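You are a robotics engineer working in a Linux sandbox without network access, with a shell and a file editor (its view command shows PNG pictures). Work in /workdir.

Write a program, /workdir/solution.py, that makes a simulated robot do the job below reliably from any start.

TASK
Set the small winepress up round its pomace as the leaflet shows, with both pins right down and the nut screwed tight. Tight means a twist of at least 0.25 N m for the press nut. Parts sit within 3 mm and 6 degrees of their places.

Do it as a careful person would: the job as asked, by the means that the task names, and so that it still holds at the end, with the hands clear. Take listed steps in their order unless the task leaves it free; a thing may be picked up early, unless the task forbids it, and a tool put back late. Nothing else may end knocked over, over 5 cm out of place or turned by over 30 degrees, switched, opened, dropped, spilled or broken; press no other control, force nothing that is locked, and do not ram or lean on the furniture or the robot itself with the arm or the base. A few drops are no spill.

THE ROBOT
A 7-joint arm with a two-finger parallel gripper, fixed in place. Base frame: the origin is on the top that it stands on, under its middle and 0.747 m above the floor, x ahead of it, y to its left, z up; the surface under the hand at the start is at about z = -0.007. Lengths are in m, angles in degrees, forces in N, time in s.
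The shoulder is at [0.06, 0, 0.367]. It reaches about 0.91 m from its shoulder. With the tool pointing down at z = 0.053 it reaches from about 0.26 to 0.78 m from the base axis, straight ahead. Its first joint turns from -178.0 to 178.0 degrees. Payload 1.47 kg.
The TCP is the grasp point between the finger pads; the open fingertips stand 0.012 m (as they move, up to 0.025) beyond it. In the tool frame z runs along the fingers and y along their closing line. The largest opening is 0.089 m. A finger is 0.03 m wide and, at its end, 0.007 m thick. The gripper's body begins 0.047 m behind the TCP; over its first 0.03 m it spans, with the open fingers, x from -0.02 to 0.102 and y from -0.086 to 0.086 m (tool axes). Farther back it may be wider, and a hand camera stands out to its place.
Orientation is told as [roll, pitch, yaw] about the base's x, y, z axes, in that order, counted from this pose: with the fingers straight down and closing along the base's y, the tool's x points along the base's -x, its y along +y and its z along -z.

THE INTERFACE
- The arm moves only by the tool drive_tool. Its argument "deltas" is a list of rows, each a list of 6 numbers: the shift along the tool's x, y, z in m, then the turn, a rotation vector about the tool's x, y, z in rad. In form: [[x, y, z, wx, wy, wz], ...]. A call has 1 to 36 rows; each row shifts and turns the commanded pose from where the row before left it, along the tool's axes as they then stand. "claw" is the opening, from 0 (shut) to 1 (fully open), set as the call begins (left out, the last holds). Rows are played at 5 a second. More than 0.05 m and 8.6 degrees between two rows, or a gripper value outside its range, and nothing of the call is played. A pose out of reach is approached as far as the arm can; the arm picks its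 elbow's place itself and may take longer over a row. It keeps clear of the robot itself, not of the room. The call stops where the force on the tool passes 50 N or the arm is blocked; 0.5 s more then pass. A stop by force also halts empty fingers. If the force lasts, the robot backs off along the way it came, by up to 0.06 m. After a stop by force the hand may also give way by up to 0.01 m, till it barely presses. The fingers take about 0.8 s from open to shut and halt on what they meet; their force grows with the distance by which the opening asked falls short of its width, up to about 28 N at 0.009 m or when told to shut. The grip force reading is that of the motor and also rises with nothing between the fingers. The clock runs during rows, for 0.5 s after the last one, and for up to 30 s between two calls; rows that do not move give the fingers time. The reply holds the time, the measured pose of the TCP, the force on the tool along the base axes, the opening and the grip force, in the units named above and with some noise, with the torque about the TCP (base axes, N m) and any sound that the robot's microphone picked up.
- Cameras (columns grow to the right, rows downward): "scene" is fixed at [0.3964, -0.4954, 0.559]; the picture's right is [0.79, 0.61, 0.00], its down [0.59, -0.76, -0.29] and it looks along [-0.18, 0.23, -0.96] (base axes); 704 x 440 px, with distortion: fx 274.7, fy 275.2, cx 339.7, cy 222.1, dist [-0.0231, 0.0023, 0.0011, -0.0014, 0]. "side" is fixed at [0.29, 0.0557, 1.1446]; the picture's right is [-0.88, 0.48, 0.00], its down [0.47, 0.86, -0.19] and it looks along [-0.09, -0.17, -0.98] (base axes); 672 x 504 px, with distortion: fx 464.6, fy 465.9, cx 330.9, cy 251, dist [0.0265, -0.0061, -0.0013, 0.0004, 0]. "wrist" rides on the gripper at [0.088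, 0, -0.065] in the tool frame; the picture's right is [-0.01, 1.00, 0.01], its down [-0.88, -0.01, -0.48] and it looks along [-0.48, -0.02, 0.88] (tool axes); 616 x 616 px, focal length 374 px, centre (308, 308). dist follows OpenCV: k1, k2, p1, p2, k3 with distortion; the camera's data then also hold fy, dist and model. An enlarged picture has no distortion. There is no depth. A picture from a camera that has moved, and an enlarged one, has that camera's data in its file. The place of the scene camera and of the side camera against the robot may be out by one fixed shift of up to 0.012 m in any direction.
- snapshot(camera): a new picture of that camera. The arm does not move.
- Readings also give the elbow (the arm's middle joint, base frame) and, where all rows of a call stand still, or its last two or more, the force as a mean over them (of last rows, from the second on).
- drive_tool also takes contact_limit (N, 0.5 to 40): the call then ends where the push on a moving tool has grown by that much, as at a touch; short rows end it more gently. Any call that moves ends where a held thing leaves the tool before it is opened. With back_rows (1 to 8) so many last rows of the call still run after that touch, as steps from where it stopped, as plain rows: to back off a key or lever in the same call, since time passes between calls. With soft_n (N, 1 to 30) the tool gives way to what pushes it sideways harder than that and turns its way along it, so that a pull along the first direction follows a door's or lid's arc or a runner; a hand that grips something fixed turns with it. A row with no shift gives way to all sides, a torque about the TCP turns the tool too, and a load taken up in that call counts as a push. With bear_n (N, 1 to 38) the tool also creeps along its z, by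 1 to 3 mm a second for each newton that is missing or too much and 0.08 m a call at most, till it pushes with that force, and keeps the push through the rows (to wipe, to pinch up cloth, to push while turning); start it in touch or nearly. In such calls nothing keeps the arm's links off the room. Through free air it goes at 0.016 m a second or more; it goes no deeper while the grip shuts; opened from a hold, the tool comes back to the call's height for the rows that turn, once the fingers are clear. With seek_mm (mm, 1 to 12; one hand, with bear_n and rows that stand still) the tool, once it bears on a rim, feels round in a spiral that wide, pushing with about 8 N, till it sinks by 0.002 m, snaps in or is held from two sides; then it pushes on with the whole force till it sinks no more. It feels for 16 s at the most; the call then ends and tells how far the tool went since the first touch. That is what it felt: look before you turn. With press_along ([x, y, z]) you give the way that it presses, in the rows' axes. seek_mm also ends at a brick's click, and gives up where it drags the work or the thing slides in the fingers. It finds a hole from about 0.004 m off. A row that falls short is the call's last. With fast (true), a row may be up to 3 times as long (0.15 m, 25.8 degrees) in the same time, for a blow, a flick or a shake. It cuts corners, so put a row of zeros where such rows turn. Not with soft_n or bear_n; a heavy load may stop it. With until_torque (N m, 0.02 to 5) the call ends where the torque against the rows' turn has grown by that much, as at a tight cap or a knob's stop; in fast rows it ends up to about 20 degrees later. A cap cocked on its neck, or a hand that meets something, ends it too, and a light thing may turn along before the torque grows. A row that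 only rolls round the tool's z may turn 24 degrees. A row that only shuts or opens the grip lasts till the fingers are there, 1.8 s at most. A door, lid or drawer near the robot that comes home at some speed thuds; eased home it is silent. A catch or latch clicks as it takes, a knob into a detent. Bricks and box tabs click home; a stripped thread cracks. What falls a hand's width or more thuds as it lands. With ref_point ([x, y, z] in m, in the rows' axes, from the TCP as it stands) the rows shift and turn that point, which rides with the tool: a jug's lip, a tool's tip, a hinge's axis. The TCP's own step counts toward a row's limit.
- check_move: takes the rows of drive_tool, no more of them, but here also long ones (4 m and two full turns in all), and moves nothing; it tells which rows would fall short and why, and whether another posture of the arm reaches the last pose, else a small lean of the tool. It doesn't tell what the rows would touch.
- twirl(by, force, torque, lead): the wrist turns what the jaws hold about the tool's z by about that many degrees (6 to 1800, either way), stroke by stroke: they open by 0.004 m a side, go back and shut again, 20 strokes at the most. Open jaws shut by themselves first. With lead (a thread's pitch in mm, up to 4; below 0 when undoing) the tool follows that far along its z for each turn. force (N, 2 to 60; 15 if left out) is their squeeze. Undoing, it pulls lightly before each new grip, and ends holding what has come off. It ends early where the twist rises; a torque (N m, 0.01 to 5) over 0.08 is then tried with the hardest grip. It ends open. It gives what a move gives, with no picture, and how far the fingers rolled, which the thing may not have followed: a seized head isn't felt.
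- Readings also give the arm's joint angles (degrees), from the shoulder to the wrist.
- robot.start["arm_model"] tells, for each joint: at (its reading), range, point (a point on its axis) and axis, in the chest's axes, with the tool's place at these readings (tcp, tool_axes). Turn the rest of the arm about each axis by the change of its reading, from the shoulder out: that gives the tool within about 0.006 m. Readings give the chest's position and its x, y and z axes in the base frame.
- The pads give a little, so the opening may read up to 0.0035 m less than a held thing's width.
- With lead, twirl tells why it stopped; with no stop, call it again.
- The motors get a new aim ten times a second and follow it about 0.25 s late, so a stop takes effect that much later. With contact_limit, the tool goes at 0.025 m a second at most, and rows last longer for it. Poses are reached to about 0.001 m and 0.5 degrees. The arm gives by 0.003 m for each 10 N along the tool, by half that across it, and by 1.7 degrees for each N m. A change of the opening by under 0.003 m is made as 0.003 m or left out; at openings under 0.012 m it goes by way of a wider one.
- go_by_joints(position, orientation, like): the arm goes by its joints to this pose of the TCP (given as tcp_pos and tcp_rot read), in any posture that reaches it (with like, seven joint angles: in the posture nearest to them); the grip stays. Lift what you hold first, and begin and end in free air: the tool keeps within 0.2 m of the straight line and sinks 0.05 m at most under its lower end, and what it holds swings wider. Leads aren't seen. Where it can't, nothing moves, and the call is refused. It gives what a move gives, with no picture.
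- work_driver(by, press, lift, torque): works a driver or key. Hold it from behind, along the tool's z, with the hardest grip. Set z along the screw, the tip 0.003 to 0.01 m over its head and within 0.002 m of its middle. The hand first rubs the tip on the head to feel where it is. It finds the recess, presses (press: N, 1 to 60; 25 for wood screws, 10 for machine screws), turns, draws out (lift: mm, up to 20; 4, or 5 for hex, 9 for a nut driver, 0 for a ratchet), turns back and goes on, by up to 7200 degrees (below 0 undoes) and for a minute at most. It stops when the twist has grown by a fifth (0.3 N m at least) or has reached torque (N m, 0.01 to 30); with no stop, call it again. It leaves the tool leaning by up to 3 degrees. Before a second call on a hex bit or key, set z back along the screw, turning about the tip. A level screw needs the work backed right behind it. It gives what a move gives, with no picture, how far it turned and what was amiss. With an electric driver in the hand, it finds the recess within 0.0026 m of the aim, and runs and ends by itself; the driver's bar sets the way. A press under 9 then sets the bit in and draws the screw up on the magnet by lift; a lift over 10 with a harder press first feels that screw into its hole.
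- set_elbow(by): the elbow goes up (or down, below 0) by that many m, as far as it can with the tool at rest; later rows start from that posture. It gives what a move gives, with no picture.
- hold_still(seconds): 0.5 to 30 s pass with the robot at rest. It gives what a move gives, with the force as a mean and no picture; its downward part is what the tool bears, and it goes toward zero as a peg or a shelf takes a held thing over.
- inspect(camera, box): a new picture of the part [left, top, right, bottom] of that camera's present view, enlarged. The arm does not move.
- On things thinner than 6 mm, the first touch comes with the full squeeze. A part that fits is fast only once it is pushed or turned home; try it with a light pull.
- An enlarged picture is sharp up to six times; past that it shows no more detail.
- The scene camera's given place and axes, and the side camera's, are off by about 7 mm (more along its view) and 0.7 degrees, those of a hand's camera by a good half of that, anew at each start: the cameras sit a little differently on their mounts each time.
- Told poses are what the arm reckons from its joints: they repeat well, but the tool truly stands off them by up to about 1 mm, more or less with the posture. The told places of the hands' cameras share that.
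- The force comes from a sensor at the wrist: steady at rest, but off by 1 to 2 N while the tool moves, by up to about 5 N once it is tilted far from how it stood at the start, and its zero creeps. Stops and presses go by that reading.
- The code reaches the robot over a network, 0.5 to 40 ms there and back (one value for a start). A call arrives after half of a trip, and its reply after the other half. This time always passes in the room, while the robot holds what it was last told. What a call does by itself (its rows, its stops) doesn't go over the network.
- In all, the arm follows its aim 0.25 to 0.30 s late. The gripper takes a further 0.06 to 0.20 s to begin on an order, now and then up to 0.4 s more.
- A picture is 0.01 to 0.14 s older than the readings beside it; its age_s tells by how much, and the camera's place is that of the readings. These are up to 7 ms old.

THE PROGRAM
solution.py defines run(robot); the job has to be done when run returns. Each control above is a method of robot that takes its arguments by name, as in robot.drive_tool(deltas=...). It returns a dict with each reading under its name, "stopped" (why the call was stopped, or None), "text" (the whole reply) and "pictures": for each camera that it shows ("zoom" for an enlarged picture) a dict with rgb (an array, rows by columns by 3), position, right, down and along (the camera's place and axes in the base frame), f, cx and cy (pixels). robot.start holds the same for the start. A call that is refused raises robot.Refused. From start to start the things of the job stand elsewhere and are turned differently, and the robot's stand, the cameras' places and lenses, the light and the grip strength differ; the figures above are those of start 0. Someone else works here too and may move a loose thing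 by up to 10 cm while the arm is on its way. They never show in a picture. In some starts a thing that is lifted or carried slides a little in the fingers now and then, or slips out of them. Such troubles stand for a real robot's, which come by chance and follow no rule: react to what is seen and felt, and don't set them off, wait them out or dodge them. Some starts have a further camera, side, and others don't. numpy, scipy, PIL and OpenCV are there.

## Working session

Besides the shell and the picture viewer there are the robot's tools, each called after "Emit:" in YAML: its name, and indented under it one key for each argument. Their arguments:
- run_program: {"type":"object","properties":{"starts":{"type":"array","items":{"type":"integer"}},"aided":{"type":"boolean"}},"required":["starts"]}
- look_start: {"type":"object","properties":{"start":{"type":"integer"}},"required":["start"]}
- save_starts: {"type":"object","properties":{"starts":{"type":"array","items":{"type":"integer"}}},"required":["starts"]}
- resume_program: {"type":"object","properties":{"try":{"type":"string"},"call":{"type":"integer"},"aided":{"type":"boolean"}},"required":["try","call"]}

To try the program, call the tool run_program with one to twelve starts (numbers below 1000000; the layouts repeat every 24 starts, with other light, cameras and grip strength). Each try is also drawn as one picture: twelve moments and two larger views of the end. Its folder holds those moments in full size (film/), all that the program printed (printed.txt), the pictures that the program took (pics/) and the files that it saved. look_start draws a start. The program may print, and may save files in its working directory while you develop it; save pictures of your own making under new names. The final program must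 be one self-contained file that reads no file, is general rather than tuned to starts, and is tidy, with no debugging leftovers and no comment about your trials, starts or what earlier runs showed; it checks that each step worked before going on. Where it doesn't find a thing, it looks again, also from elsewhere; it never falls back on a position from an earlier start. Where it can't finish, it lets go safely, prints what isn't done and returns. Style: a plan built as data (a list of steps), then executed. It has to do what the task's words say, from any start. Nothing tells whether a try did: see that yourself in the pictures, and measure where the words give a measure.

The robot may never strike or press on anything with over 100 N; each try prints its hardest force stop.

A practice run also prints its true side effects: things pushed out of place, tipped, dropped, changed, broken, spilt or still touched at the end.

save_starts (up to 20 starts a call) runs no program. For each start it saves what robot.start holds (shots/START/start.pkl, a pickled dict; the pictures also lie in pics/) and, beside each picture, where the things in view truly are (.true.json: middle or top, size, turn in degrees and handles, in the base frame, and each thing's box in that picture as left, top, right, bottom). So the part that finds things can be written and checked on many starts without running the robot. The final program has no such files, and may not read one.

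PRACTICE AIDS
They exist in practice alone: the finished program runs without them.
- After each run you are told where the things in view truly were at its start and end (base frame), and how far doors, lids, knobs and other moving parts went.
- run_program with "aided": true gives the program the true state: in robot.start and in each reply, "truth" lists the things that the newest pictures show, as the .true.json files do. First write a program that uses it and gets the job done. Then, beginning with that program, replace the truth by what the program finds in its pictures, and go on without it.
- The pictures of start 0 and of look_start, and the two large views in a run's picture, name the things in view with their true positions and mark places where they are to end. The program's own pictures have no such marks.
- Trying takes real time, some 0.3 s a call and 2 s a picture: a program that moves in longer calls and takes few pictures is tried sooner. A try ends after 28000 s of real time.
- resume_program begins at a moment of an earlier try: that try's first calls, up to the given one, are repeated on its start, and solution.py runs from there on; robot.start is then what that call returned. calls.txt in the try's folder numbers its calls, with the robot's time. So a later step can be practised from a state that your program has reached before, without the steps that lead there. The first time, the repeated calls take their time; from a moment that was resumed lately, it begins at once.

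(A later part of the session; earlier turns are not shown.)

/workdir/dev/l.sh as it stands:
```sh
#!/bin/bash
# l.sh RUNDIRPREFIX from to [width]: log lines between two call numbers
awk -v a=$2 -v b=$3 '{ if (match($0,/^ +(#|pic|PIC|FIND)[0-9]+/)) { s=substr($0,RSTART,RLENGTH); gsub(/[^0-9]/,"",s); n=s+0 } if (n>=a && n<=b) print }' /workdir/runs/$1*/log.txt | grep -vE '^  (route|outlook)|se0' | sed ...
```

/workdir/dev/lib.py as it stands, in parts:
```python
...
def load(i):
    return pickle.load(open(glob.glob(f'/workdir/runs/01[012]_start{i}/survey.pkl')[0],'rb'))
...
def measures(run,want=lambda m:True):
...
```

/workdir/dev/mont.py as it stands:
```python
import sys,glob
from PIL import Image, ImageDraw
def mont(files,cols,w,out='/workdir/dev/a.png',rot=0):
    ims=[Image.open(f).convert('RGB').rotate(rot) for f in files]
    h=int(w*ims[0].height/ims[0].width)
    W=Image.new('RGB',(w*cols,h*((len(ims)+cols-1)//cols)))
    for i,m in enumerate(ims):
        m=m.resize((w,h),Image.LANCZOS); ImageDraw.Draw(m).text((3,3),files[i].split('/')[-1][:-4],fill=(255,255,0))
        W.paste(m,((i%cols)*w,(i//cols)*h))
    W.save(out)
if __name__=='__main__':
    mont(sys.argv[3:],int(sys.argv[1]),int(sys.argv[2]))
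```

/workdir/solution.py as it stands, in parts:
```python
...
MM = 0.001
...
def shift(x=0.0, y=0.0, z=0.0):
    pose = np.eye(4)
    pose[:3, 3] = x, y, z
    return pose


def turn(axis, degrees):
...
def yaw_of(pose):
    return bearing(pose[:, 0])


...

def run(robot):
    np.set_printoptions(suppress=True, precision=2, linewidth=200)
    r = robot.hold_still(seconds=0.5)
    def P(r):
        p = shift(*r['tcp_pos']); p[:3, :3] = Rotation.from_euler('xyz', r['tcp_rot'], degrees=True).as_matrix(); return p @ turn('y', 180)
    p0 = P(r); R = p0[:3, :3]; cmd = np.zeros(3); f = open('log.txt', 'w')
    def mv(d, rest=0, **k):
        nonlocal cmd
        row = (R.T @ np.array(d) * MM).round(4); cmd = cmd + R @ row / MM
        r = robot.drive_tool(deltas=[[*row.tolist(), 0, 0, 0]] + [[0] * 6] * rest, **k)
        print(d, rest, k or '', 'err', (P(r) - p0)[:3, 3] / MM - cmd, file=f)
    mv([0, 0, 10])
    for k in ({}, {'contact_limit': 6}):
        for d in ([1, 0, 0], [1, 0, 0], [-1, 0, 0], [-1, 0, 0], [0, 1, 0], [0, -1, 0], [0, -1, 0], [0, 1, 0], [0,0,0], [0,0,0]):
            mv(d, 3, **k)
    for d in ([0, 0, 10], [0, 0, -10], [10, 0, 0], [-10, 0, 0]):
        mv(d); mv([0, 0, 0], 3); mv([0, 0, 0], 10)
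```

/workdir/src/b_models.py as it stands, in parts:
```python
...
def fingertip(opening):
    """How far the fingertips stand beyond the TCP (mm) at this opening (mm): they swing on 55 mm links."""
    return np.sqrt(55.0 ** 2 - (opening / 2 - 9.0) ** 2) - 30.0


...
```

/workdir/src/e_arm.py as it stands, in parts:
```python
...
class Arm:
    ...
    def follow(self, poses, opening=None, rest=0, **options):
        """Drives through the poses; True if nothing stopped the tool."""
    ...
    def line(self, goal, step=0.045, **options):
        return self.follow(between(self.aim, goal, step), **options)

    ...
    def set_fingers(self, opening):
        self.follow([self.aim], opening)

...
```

Emit:
resume_program:
  try: "017_start5"
  call: 128

```text
start 5: the program ran to its end; ended at 227 s after 34 calls; force stops 0; side effects: sp pin0 is still touched; picture: runs/018_start5/film.png
truly, at the start (base frame, m): press base middle [0.329, -0.22, 0.108], turned -77.0 degrees; cage half middle [0.389, 0.119, 0.054], turned 2.0 degrees; cage half middle [0.372, -0.474, 0.054], turned -61.0 degrees; locking pin middle [0.213, -0.663, 0.063], turned -82.0 degrees; locking pin middle [0.264, -0.658, 0.063], turned -53.0 degrees; half-moon board middle [0.352, -0.012, 0.021], turned 133.0 degrees; press block middle [0.172, 0.303, 0.016], turned -119.0 degrees; half-moon board middle [0.18, 0.112, 0.021], turned -133.0 degrees; press block middle [0.413, 0.253, 0.016], turned -139.0 degrees; pressure plate middle [0.018, -0.403, 0.013], turned -166.0 degrees; press nut middle [0.178, -0.523, 0.014], turned -120.0 degrees; leaflet middle [0.654, -0.199, 0.131], turned -81.0 degrees
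truly, at the end (base frame, m): press base middle [0.329, -0.22, 0.108], turned -77.0 degrees; cage half middle [0.287, -0.23, 0.099], turned -77.0 degrees; cage half middle [0.355, -0.215, 0.099], turned 97.0 degrees; locking pin middle [0.336, -0.307, 0.217], turned -168.0 degrees; locking pin middle [0.264, -0.658, 0.063], turned -53.0 degrees; half-moon board middle [0.352, -0.012, 0.021], turned 133.0 degrees; press block middle [0.172, 0.303, 0.016], turned -119.0 degrees; half-moon board middle [0.18, 0.112, 0.021], turned -133.0 degrees; press block middle [0.413, 0.253, 0.016], turned -139.0 degrees; pressure plate middle [0.018, -0.403, 0.013], turned -166.0 degrees; press nut middle [0.178, -0.523, 0.014], turned -120.0 degrees; leaflet middle [0.654, -0.199, 0.131], turned -81.0 degrees; pin block middle [0.239, -0.66, 0.019], turned 8.0 degrees
```

```bash
cd /workdir && sed -E "s/ +/ /g; s/\{'contact_limit': 6\}/cl/; s/, /,/g; s/ err//" runs/018_start5/log.txt | paste - - ; dev/l.sh 017_start5 102 121 150 | grep -vE '^(grasp|advance|let_go)' | sed -E 's/ Mz[-0-9.]+//; s/ g28//' | grep -vE '^pic'; grep -n route runs/017_start5/log.txt | sed -n 8,14p
```

```text
[0,0,10] 0 [-0.28 0.17 1. ]	[1,0,0] 3 [ 0.1 -0.06 0.02]
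[1,0,0] 3 [ 0.28 0.02 -0.06]	[-1,0,0] 3 [-0.1 -0.16 -0.48]
[-1,0,0] 3 [ 0.12 -0.23 0.2 ]	[0,1,0] 3 [-0.16 -0.25 0.31]
[0,-1,0] 3 [ 0.12 -0.33 -0.1 ]	[0,-1,0] 3 [-0.01 -0.31 -0.21]
[0,1,0] 3 [ 0.12 -0.23 0.4 ]	[0,0,0] 3 [ 0.02 -0.13 0.3 ]
[0,0,0] 3 [ 0.02 -0.13 0.3 ]	[1,0,0] 3 cl [-0.1 -0.16 0.02]
[1,0,0] 3 cl [-0.12 0.22 0.04]	[-1,0,0] 3 cl [-0.1 0.04 -0.18]
[-1,0,0] 3 cl [ 0.02 -0.33 -0.3 ]	[0,1,0] 3 cl [-0.36 -0.05 0.21]
[0,-1,0] 3 cl [-0.08 -0.23 0.2 ]	[0,-1,0] 3 cl [-0.11 -0.31 -0.21]
[0,1,0] 3 cl [-0.08 -0.23 -0.2 ]	[0,0,0] 3 cl [-0.08 -0.23 -0.2 ]
[0,0,0] 3 cl [-0.08 -0.23 -0.2 ]	[0,0,10] 0 [-0.37 0.24 0.8 ]
[0,0,0] 3 [-0.27 0.14 0.6 ]	[0,0,0] 10 [-0.27 0.14 0.7 ]
[0,0,-10] 0 [ 0.02 -0.43 0.4 ]	[0,0,0] 3 [-0.08 -0.23 0.3 ]
[0,0,0] 10 [-0.08 -0.23 0.3 ]	[10,0,0] 0 [ 0.17 -0.02 0.08]
[0,0,0] 3 [-0.03 0.08 0.18]	[0,0,0] 10 [-0.03 0.08 0.18]
[-10,0,0] 0 [ 0.12 -0.33 -0.2 ]	[0,0,0] 3 [ 0.32 -0.33 -0.3 ]
[0,0,0] 10 [ 0.32 -0.33 -0.3 ]	
#102 146.7 dr1 {claw: 0.25} H[0 0.7 45.8 179.8 0.3 -0.2] F[-0.2,0.9,-0.7] o21.9 g0 
#103 148.2 dr5 T[30.9 -66.5 214.5 -0.1 24.6 0.2] F[-0.4,1.2,-0.7] o21.9 g0 
VERIFY cage half [0.7 0.4] t=148
choose cost 15.1 g0 w16 pick[-77 680 128 84 -1 -1] put[-48 417 171 -29 0 0] cpu 0.5
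choose cost 15.1 g0 w16 pick[-72 692 128 80 1 0] put[-48 417 171 -29 0 0] cpu 0.4
#106 153.8 dr14 {claw: 1.0} T[342.5 -201.4 274.2 -0.1 -20.0 0.1] F[-0.1,-0.8,0.5] o88.8 g0 [-55,20,-23,109,14,33,-10] 
#110 156.6 dr6 {claw: 1.0} T[399.7 -258.3 276.7 -0.1 -5.1 -14.8] F[-0.7,0.2,-0.1] o88.8 g0 
PIC111x2 pin 0.85 d=[2.3 4.2 0.3 2.4 -1.0 0] at[407.7 -149.9 5.6 84.4 2.8 -0.5] err[1.4 0.6 0.7] yaw60.7 tilt 2.9/2
#113 160.4 dr15 {claw: 0.29} T[403.3 -198.3 191.3 84.8 -1.2 -0.7] F[-0.3,-0.1,-0.2] o26.1 g0 [-74,50,-5,67,5,63,-87] 
#115 161.6 dr2 T[402.6 -198.5 170.0 84.8 -1.1 -0.7] F[-0.4,-0.5,0.1] o26.1 g0 
#116 164.3 dr11 {cl4} T[404.8 -198.0 130.5 84.8 -1.2 -0.8] F[-0.2,-0.3,0.6] o26.1 g0 
#117 165.5 dr1 {claw: 0} T[404.8 -198.1 130.5 84.8 -1.2 -0.7] F[-0.3,-0.1,0.4] o15.9 
#118 167.4 dr7 H[404.9 -201.9 59.8 84.5 -0.8 -0.7] F[-0.7,0.2,-0.6] o15.9 
#121 172.3 dr17 H[85.3 -0.1 172.3 0.2 -0.3 0] F[-0.5,-0.3,-0.5] o15.9 g27 [-44,-8,-4,131,-1,57,30] 
108:  route [6, 0, 11, 4, 0] z[360, 360, 204] cpu 0.6
138:  route [0, 0, 6, 0, 5] z[272, 272] cpu 0.7
142:  route [0, 0, 4, 0, 0] z[273] cpu 0.1
149:  route [0, 0, 13, 0, 0] z[188] cpu 0.1
157:  route [3, 0, 11, 0, 0] z[240, 297] cpu 0.9
```

```bash
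cd /workdir && ls runs/017_start5/m*.jpg | xargs -n1 basename | tr '\n' ' ' | sed 's/_cagehalf.jpg/h/g; s/_pin.jpg/p/g'; cd runs/017_start5; python3 ../../dev/mont.py 3 1200 m067*.jpg m087*.jpg m093*.jpg m096*.jpg m104*.jpg m136*.jpg
```

```text
m035p m039h m044h m048h m053h m058h m068h m079h m084h m088h m093h m096h m104h m111p m114p m119p m123p m128p m136p m141p m146p m149p m154p m159p m164p m169p m174p m179p m184p m189p m192p m197p m202p m206p m209p m212p m217p m220p m225p m227p Traceback (most recent call last):
  File "/workdir/runs/017_start5/../../dev/mont.py", line 12, in <module>
    mont(sys.argv[3:],int(sys.argv[1]),int(sys.argv[2]))
    ~~~~^^^^^^^^^^^^^^^^^^^^^^^^^^^^^^^^^^^^^^^^^^^^^^^^
  File "/workdir/runs/017_start5/../../dev/mont.py", line 4, in mont
    ims=[Image.open(f).convert('RGB').rotate(rot) for f in files]
         ~~~~~~~~~~^^^
    fp = builtins.open(filename, "rb")
FileNotFoundError: [Errno 2] No such file or directory: 'm067*.jpg'
```

```bash
cd /workdir/runs/017_start5; python3 ../../dev/mont.py 3 1260 m068*.jpg m088*.jpg m093*.jpg m096*.jpg m104*.jpg m136*.jpg
```

```text
(no output)
```

View /workdir/dev/a.png

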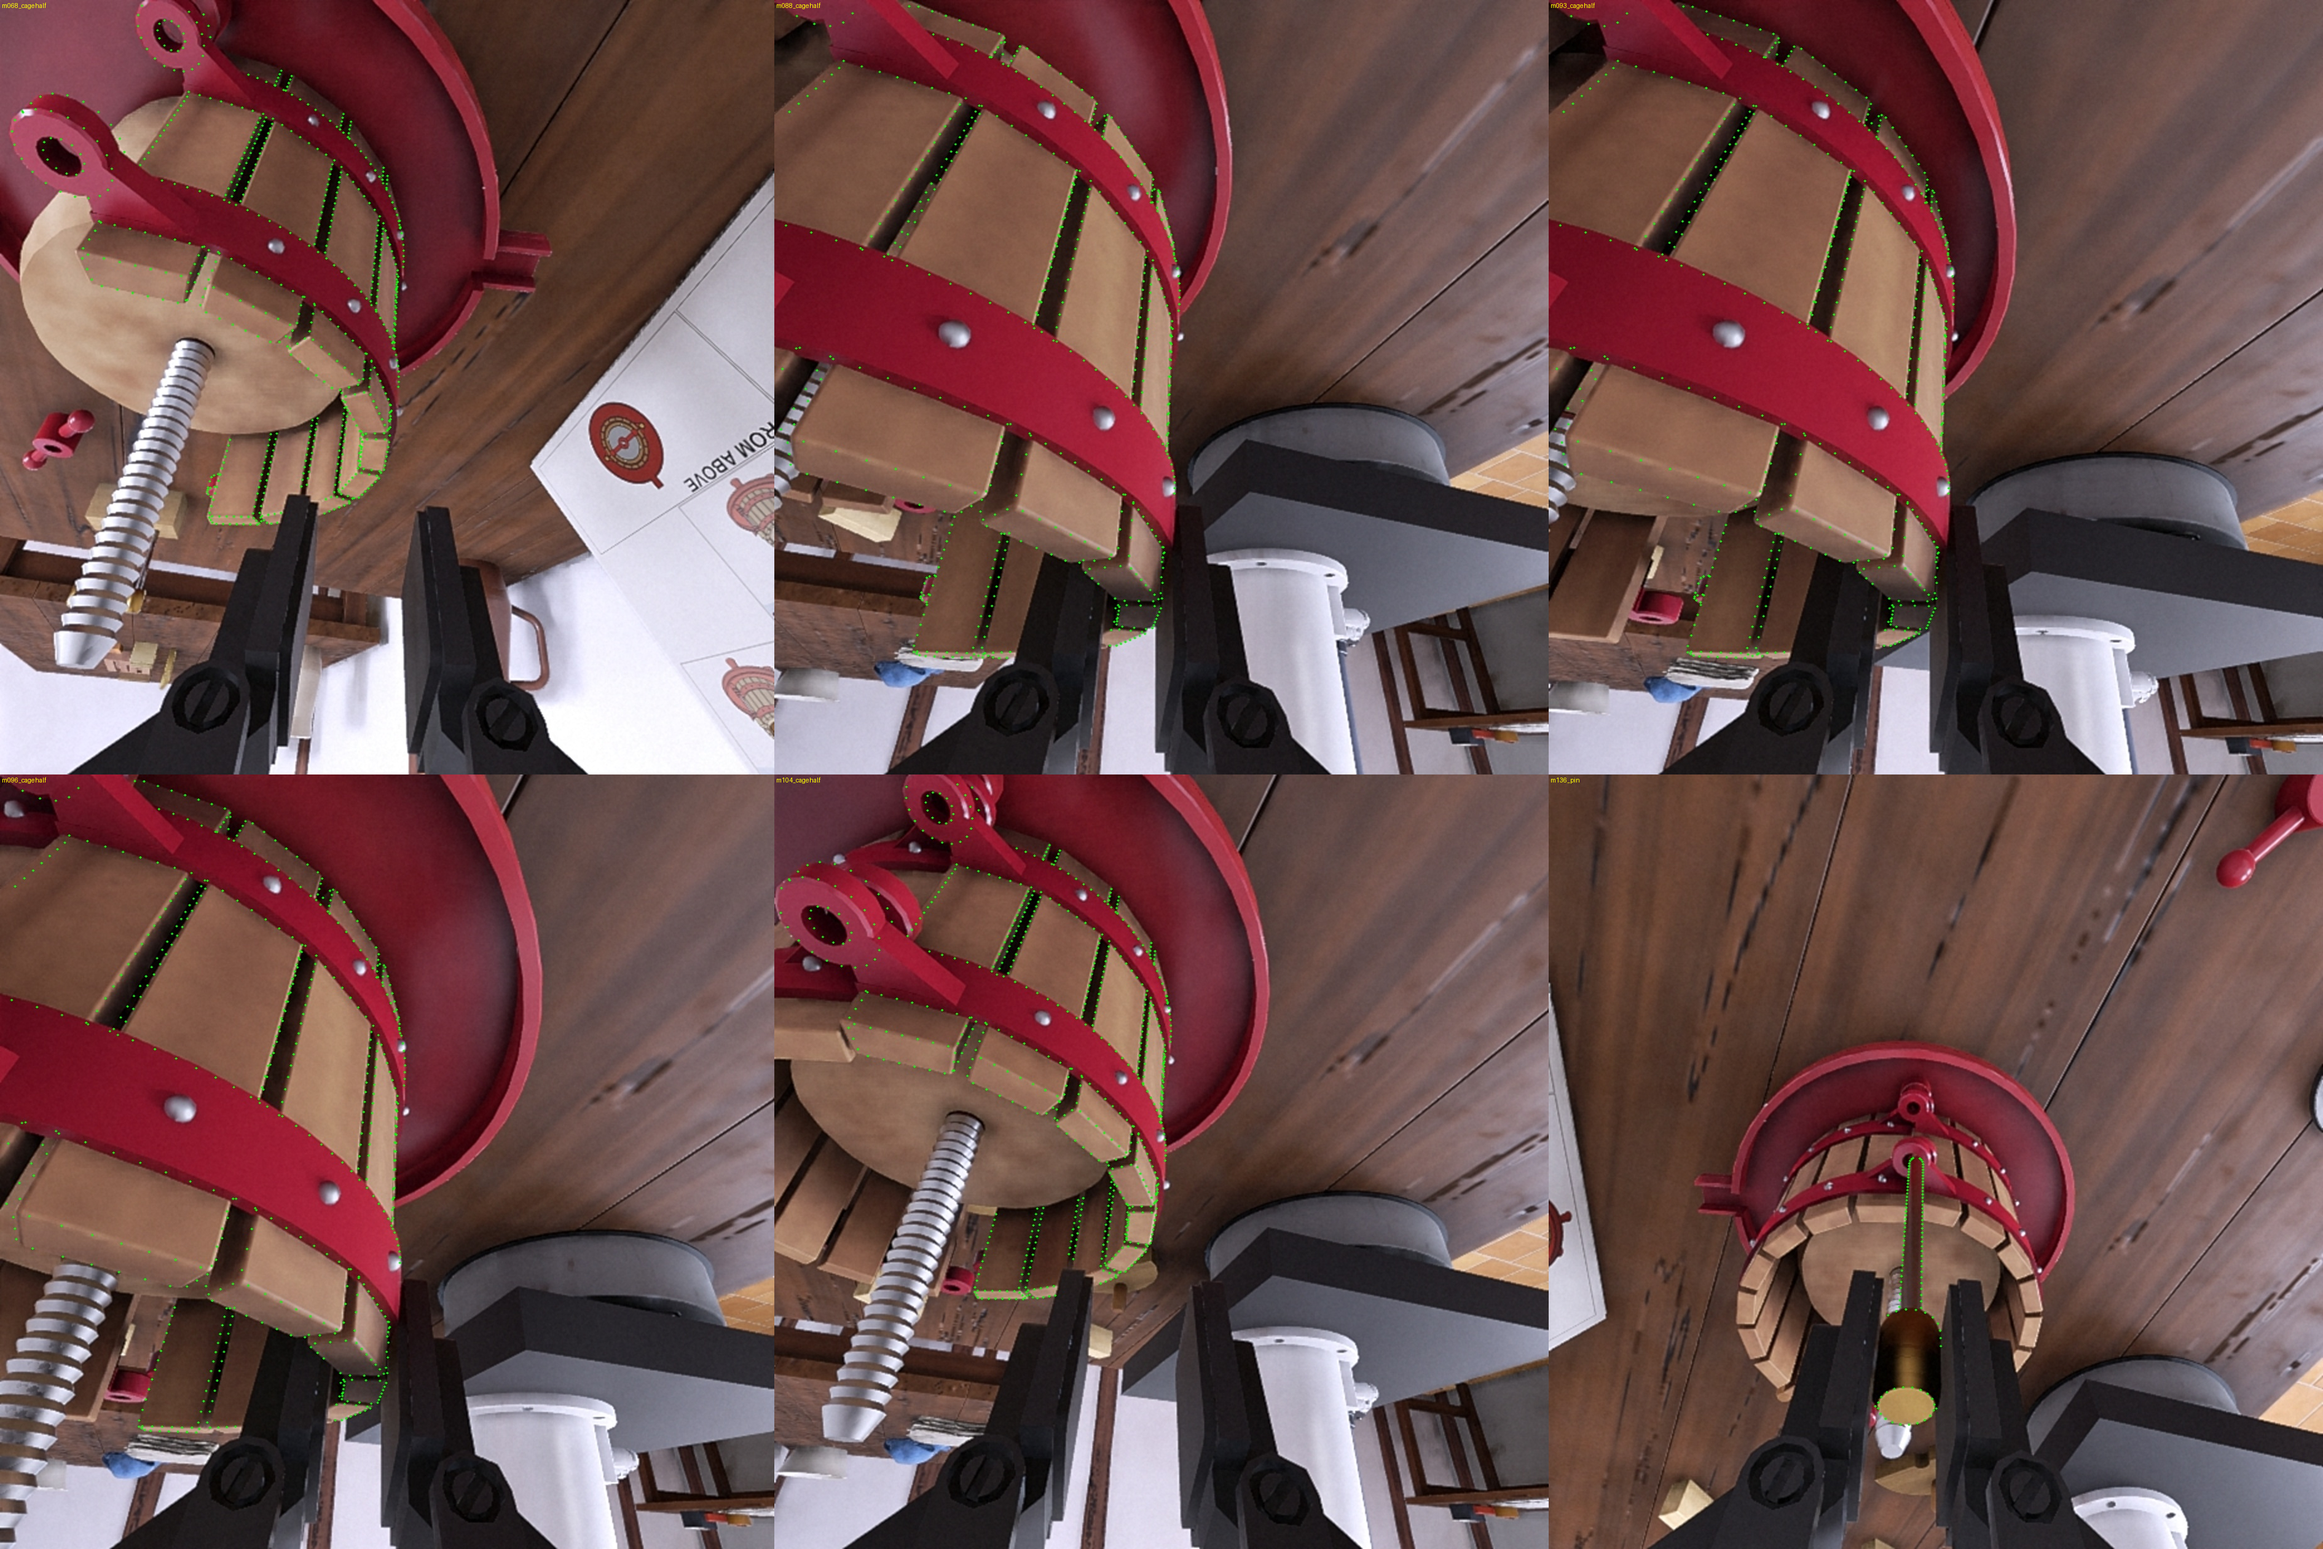

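```bash
cd /workdir && cat dev/lib.py | cut -c1-220 | tail -28; cat > dev/tr.py <<'E'
# tr.py RUN name: when do things truly move
import pickle,sys,glob,numpy as np
f=open(glob.glob(f'/workdir/runs/{sys.argv[1]}*/measures.pkl')[0],'rb'); last=None
while True:
    try: m=pickle.load(f)
    except EOFError: break
    T=[([round(c*1000) for c in t['centre']],int(t['yaw']),t['tilt']) for t in m['truth'] if sys.argv[2] in t['name']]
    n=m['views'][-1][0]
    if T and T!=last and int(sys.argv[3])<=n<=int(sys.argv[4]): print(n,str(T).replace(' ','')); last=T
E
python3 dev/tr.py 017_start5 half 60 136; python3 dev/tr.py 017_start2 half 60 126
```

```text
    return R
def calibrated(i):
    D,T=load(i); R=truths(T); f=f'/tmp/cal{i}.pkl'
    V=[View(p,np.eye(4),tool,o) for tag,p,tool,o in D if tag!='start']
    if not os.path.exists(f):
        B=base_shape(); pickle.dump(calibrate(B,fit(B,R['press base'][0],V[-4:],(8,8,8,.01,.01,4),reaches=(14,10,6)),V),open(f,'wb'))
    p,m=pickle.load(open(f,'rb'))
    for v in V: v.pose=v.told@m
    return V,p,R
import json
KINDS={k.name:k for k in (BASE,HALF,PIN,PIN_BLOCK,BOARD,BLOCK,PLATE,NUT)}
def run_pics(run):
    N=[int(l.split()[0]) for l in open(f'/workdir/runs/{run}/calls.txt') if l.split()[-1] in('snapshot','inspect')]
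    F=sorted([f for f in glob.glob(f'/workdir/runs/{run}/pics/*.png') if not os.path.basename(f).startswith('000')],key=lambda f:int(os.path.basename(f).split('_')[0]))
    return dict(zip(N,F))
def picture(f):
    p=json.load(open(f[:-3]+'json')); p['rgb']=cv2.imread(f)[:,:,::-1]; return p
def measures(run,want=lambda m:True):
    P=run_pics(run); f=open(f'/workdir/runs/{run}/measures.pkl','rb')
    while True:
        try: m=pickle.load(f)
        except EOFError: return
        m['n']=m['views'][-1][0]
        if not want(m) or any(n not in P for n,_,_ in m['views']): continue
        m['V']=[View(picture(P[n]),m['mount'],t,o) for n,t,o in m['views']]; m['O']=[(KINDS[k].shape,p) for k,p in m['others']]; m['K']=KINDS[m['kind']]
        yield m
def tw(p):
    t=to_twist(p); return np.r_[t[:3]*1000,np.degrees(t[3:])]
68 [([389,119,54],2,0),([348,-215,99],103,0),([352,-12,21],133,0),([180,112,21],-133,0)]
84 [([388,119,74],2,0),([348,-215,99],103,0),([352,-12,21],133,0),([180,112,21],-133,0)]
88 [([264,-234,143],-77,0),([348,-215,99],103,0),([352,-12,21],133,0),([180,112,21],-133,0)]
93 [([265,-234,101],-77,0),([348,-215,99],103,0),([352,-12,21],133,0),([180,112,21],-133,0)]
96 [([287,-230,100],-77,0),([355,-215,99],97,0),([352,-12,21],133,0),([180,112,21],-133,0)]
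104 [([287,-230,99],-77,0),([355,-215,99],97,0),([352,-12,21],133,0),([180,112,21],-133,0)]
66 [([361,-193,95],102,0),([444,-430,50],86,0),([277,-2,17],-161,0),([101,-456,17],44,0)]
82 [([361,-193,95],102,0),([444,-430,69],85,1),([277,-2,17],-161,0),([101,-456,17],44,0)]
87 [([361,-193,95],102,0),([276,-211,140],-78,0),([277,-2,17],-161,0),([101,-456,17],44,0)]
90 [([361,-193,95],102,0),([277,-210,96],-78,0),([277,-2,17],-161,0),([101,-456,17],44,0)]
95 [([361,-193,95],102,0),([300,-207,96],-78,1),([277,-2,17],-161,0),([101,-456,17],44,0)]
105 [([361,-193,95],101,0),([300,-206,95],-78,0),([277,-2,17],-161,0),([101,-456,17],44,0)]
```

```bash
cd /workdir; dev/l.sh 017_start2 284 326 120 | grep -E 'board \(held|cl3' | sed -E 's/ Mz[-0-9.]+//; s/ g28//; s/board \(held\) //; s/ o1[45].[0-9]//'; cd runs/017_start2;  python3 ../../dev/mont.py 2 560 m304*.jpg m326*.jpg
```

```text
#287 428.6 dr1 {cl3} H[1.0 -15.7 184.9 180.0 -0.1 0] F[0,0,-0.3] 
pic288x1 0.95 d=[-0.3 0 -0.1 -0.2 0.9 -0.3] at[0.6 -16.1 184.5 -179.6 0 0.9] err[0.9 -0.3 -0.3] yaw-0.1 til
#292 434.7 dr7 {cl3} H[0.3 -0.4 163.8 179.8 0 0.2] F[0.1,0.2,-0.3] 
pic293x1 0.92 d=[0.3 0 -0.6 0 0.2 0.1] at[0.4 -1.1 164.0 179.7 0 0.4] err[0.4 -0.4 0] yaw0.2 tilt 0.4/0
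#297 441.5 dr10 {cl3} H[-0.4 -0.8 125.1 -179.8 0.3 0.1] F[0.1,0.2,-0.4] 
pic298x1 0.87 d=[-0.7 0 -0.9 0 1.5 0] at[-0.4 -1.6 125.2 -179.8 0.3 1.6] err[-0.7 0 1.8] yaw-0.3 tilt 1.7/0
#303 448.4 dr7 {cl3} H[0.1 0.1 122.2 -179.8 0.1 0] F[0.1,0,0] row 4: touch
PIC304x1 0.86 d=[-3.9 0 0.1 0 2.2 0] at[0.2 2.1 122.9 -179.8 0.1 2.2] err[3.1 0.1 2.8] yaw-0.3 tilt 2.2/1
#308 453.9 dr6 {cl3} H[-1.6 -0.3 123.9 179.6 -0.2 -0.2] F[0.2,-0.1,0.1] row 3: touch
pic309x1 0.88 d=[0.3 0 0.4 0 0.6 0.7] at[-1.4 -0.6 123.0 179.1 0.2 0.4] err[3.1 -0.2 3.0] yaw-0.4 tilt 0.5/
#313 459.4 dr7 {cl3} H[-0.2 -0.8 123.2 -179.9 0.2 0.3] F[-0.1,0,0.1] row 4: touch
pic314x1 0.88 d=[0.1 0 0.2 0 0.2 0] at[-0.3 -0.8 122.8 -179.9 0.2 0.5] err[3.6 -0.1 3.0] yaw-0.4 tilt 0.6/0
#318 464.6 dr6 {cl3} H[0.4 -0.9 123.0 -179.9 0 0.2] F[0,-0.1,0.2] row 3: touch
PIC319x1 0.88 d=[-0.1 0 3.9 0 0.9 -0.7] at[0.3 0.8 119.2 -179.3 -0.5 1.2] err[5.3 0.7 -0.4] yaw0.2 tilt 1.2
#323 470.5 dr7 {cl3} H[0.8 0.3 120.2 -179.7 -0.1 -0.2] F[0.8,0.3,-0.2] row 5: touch
```

View /workdir/dev/a.png

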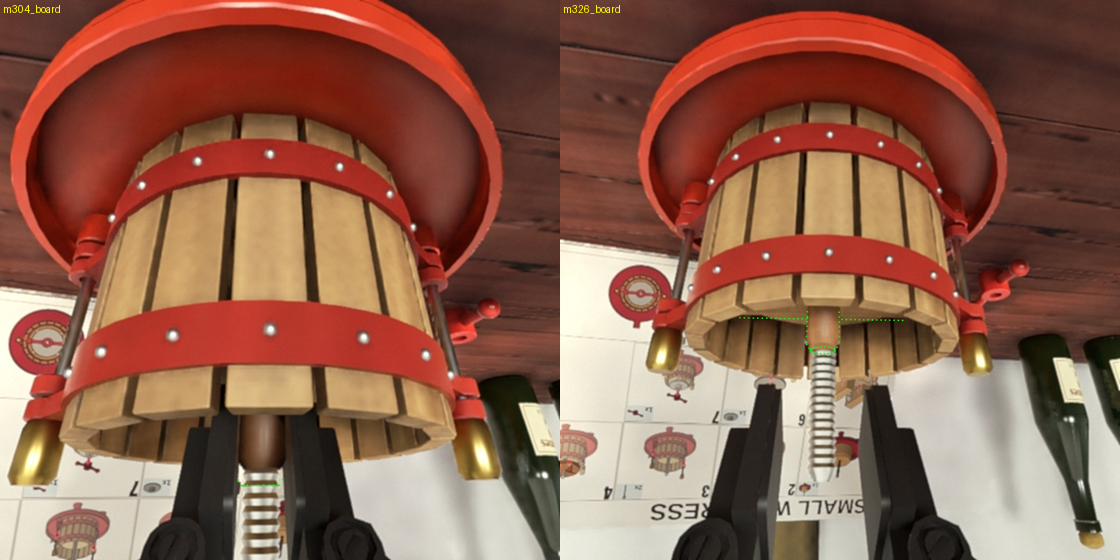

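```bash
cd /workdir
python3 - <<'E'
import pickle,glob,numpy as np
f=sorted(glob.glob('runs/017_start2/state*.pkl'),key=lambda f:abs(int(f.split('state')[1][:-4])-535))[0]
B=pickle.load(open(f,'rb'))['things'][0][1]
open('dev/t9.py','w').write(f'''
B = np.array({B.round(6).tolist()})
'''+'''
def run(robot):
    np.set_printoptions(suppress=True, precision=2, linewidth=200)
    f = open('log.txt', 'w'); st = dict(robot.start); arm = Arm.__new__(Arm); arm.robot = robot; arm.reading = robot.hold_still(seconds=.5); arm.aim = arm.pose
    def tr():
        T = robot.snapshot(camera='wrist')['truth']
        return ' '.join(f"{t['name'].split()[-1][:2]}{[round(c * 1000) for c in t['centre']] if t['name'] in ('press nut', 'press base') else ''}{t['yaw']:.0f}" for t in T if t['name'].split()[-1] in ('nut', 'base', 'block', 'plate')).replace(', ', ',')
    def say(tag, pic=True):
        r = arm.reading; print(tag, round(yaw_of(arm.pose), 1), str(r['contact_force']).replace(' ', ''), r['ft_torque'][2], str(r['stopped'])[:12], tr() if pic else '', file=f, flush=True)
    y0 = yaw_of(arm.pose); W = 70
    def tool(z, a): return shift(*B[:2, 3], B[2, 3] + (z + fingertip(W)) * MM) @ turn('z', y0 - a) @ DOWN
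    say('start'); arm.set_fingers(W); say('open')
    z = 208
    for k in range(14):
        arm.line(tool(z + 10, 45), contact_limit=5)
        free = arm.follow([tool(z + 10, a) for a in np.arange(51, 237.1, 6)], until_torque=0.15)
        say(f's{k}')
        if not free: break
        z -= 1
        arm.follow([tool(z + 11, 229), tool(z + 38, 229), tool(z + 38, 229)] + [tool(z + 38, a) for a in np.linspace(229, 45, 9)[1:]])
    print(arm.reading['text'], file=f)
    for k in range(16):
        arm.follow([arm.aim @ turn('z', 1.0)], rest=3); say('t', k % 4 == 3)
        if arm.reading['ft_torque'][2] > 0.75 or arm.reading['ft_torque'][2] < -0.75: break
    arm.reading = robot.hold_still(seconds=3); say('hold')
    arm.follow([arm.aim @ turn('z', -10.0)]); say('back')
''')
E
cat src/[a-e]*.py dev/t9.py > solution.py
```

```text
(no output)
```

Emit:
resume_program:
  try: "017_start2"
  call: 560
  aided: true

```text
start 2: the program ran to its end; ended at 970 s after 79 calls; force stops 0; side effects: none; picture: runs/019_start2/film.png
truly, at the start (base frame, m): press base middle [0.342, -0.197, 0.104], turned -78.0 degrees; cage half middle [0.414, 0.146, 0.05], turned 158.0 degrees; cage half middle [0.444, -0.43, 0.05], turned 86.0 degrees; locking pin middle [0.308, -0.58, 0.059], turned -67.0 degrees; locking pin middle [0.354, -0.56, 0.059], turned -51.0 degrees; half-moon board middle [0.277, -0.002, 0.017], turned -161.0 degrees; press block middle [0.316, 0.286, 0.012], turned -61.0 degrees; half-moon board middle [0.101, -0.456, 0.017], turned 44.0 degrees; press block middle [0.438, 0.289, 0.012], turned -118.0 degrees; pressure plate middle [0.317, -0.427, 0.009], turned -109.0 degrees; press nut middle [0.472, 0.04, 0.01], turned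 8.0 degrees; leaflet middle [0.621, -0.255, 0.127], turned -92.0 degrees
truly, at the end (base frame, m): press base middle [0.342, -0.197, 0.104], turned -78.0 degrees; cage half middle [0.36, -0.193, 0.095], turned 102.0 degrees; cage half middle [0.297, -0.206, 0.095], turned -78.0 degrees; locking pin middle [0.311, -0.117, 0.102], turned 19.0 degrees; locking pin middle [0.345, -0.283, 0.102], turned -154.0 degrees; half-moon board middle [0.302, -0.206, 0.137], turned -79.0 degrees; press block middle [0.324, -0.174, 0.148], turned -79.0 degrees; half-moon board middle [0.358, -0.194, 0.137], turned 101.0 degrees; press block middle [0.335, -0.229, 0.148], turned 102.0 degrees; pressure plate middle [0.329, -0.199, 0.179], turned 172.0 degrees; press nut middle [0.329, -0.2, 0.208], turned 73.0 degrees; leaflet middle [0.621, -0.255, 0.127], turned -92.0 degrees; pin block middle [0.332, -0.569, 0.015], turned 24.0 degrees
```

```bash
cd /workdir; cat runs/019*/log.txt | grep -vE '^(chest|elbow|joint|tcp|opening|finger|t:)' | cut -c1-330
```

```text
start 100.9 [0.9,-0.5,-3.4] 0.0 None ba[342,-197,104]-78 bl-79 bl102 pl172 nu[329,-200,219]101 bl24
open 100.9 [0.4,0.1,-0.5] 0.01 None ba[342,-197,104]-78 bl-79 bl102 pl172 nu[329,-200,219]101 bl24
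s0 -136.5 [0.8,0.0,-0.4] 0.02 None ba[342,-197,104]-78 bl-79 bl102 pl172 nu[329,-200,218]-78 bl24
s1 -136.3 [0.7,0.1,-0.7] 0.01 None ba[342,-197,104]-78 bl-79 bl102 pl172 nu[329,-200,217]103 bl24
s2 -136.6 [0.5,0.1,-0.6] 0.01 None ba[342,-197,104]-78 bl-79 bl102 pl172 nu[329,-200,216]-78 bl24
s3 -136.7 [0.4,0.0,-0.4] 0.01 None ba[342,-197,104]-78 bl-79 bl102 pl172 nu[329,-200,215]102 bl24
s4 -136.9 [0.5,0.0,-0.4] 0.01 None ba[342,-197,104]-78 bl-79 bl102 pl172 nu[329,-200,214]-78 bl24
s5 -136.7 [0.4,0.3,-0.4] 0.01 None ba[342,-197,104]-78 bl-79 bl102 pl172 nu[329,-200,213]102 bl24
s6 -137.0 [0.4,0.2,-0.4] 0.02 None ba[342,-197,104]-78 bl-79 bl102 pl172 nu[329,-200,212]-78 bl24
s7 -137.1 [-0.1,0.2,-0.3] 0.02 None ba[342,-197,104]-78 bl-79 bl102 pl172 nu[329,-200,211]102 bl24
s8 -137.2 [0.4,0.6,-0.5] 0.02 None ba[342,-197,104]-78 bl-79 bl102 pl172 nu[329,-200,210]-78 bl24
s9 -137.2 [0.3,0.4,-0.3] 0.02 None ba[342,-197,104]-78 bl-79 bl102 pl172 nu[329,-200,210]102 bl24
s10 -137.5 [0.6,0.5,-0.2] 0.02 None ba[342,-197,104]-78 bl-79 bl102 pl172 nu[329,-200,209]-79 bl24
s11 -137.5 [0.2,0.4,-0.5] 0.02 None ba[342,-197,104]-78 bl-79 bl101 pl172 nu[329,-200,208]101 bl24
s12 28.5 [0.3,0.4,-0.2] 0.01 stopped in r ba[342,-197,104]-78 bl-79 bl101 pl172 nu[329,-200,208]83 bl24
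contact_force: [0.3, 0.4, -0.2]
ft_torque: [-0.08, 0.04, 0.01]
stopped in row 6: the torque grew by the amount asked; the commanded pose is now the measured one
t 27.4 [0.4,0.6,-0.3] 0.0 None 
t 26.4 [0.2,0.2,-0.2] 0.01 None 
t 25.4 [0.1,0.2,-0.3] 0.0 None 
t 24.4 [0.1,0.2,-0.3] 0.0 None ba[342,-197,104]-78 bl-79 bl101 pl172 nu[329,-200,208]83 bl24
t 23.8 [0.3,0.4,-0.4] 0.22 None 
t 23.1 [0.4,-0.1,-0.3] 0.31 None 
t 22.2 [0.4,-0.2,-0.4] 0.34 None 
t 21.3 [0.0,-0.1,-0.2] 0.36 None ba[342,-197,104]-78 bl-79 bl102 pl172 nu[329,-200,208]80 bl24
t 20.4 [0.1,0.0,-0.2] 0.38 None 
t 19.6 [0.3,-0.2,-0.2] 0.44 None 
t 18.5 [0.2,-0.2,-0.1] 0.48 None 
t 17.6 [0.4,-0.4,-0.1] 0.54 None ba[342,-197,104]-78 bl-79 bl102 pl172 nu[329,-200,208]77 bl24
t 16.8 [0.3,-0.3,-0.1] 0.54 None 
t 15.8 [0.3,-0.4,0.0] 0.53 None 
t 14.8 [0.5,-0.5,0.0] 0.59 None 
t 13.9 [0.5,-0.6,-0.1] 0.64 None ba[342,-197,104]-78 bl-79 bl102 pl172 nu[329,-200,208]73 bl24
hold 13.5 [0.5,-0.4,-0.1] 0.41 None ba[342,-197,104]-78 bl-79 bl102 pl172 nu[329,-200,208]73 bl24
back 22.9 [0.3,0.3,-0.1] 0.0 None ba[342,-197,104]-78 bl-79 bl102 pl172 nu[329,-200,208]73 bl24
```

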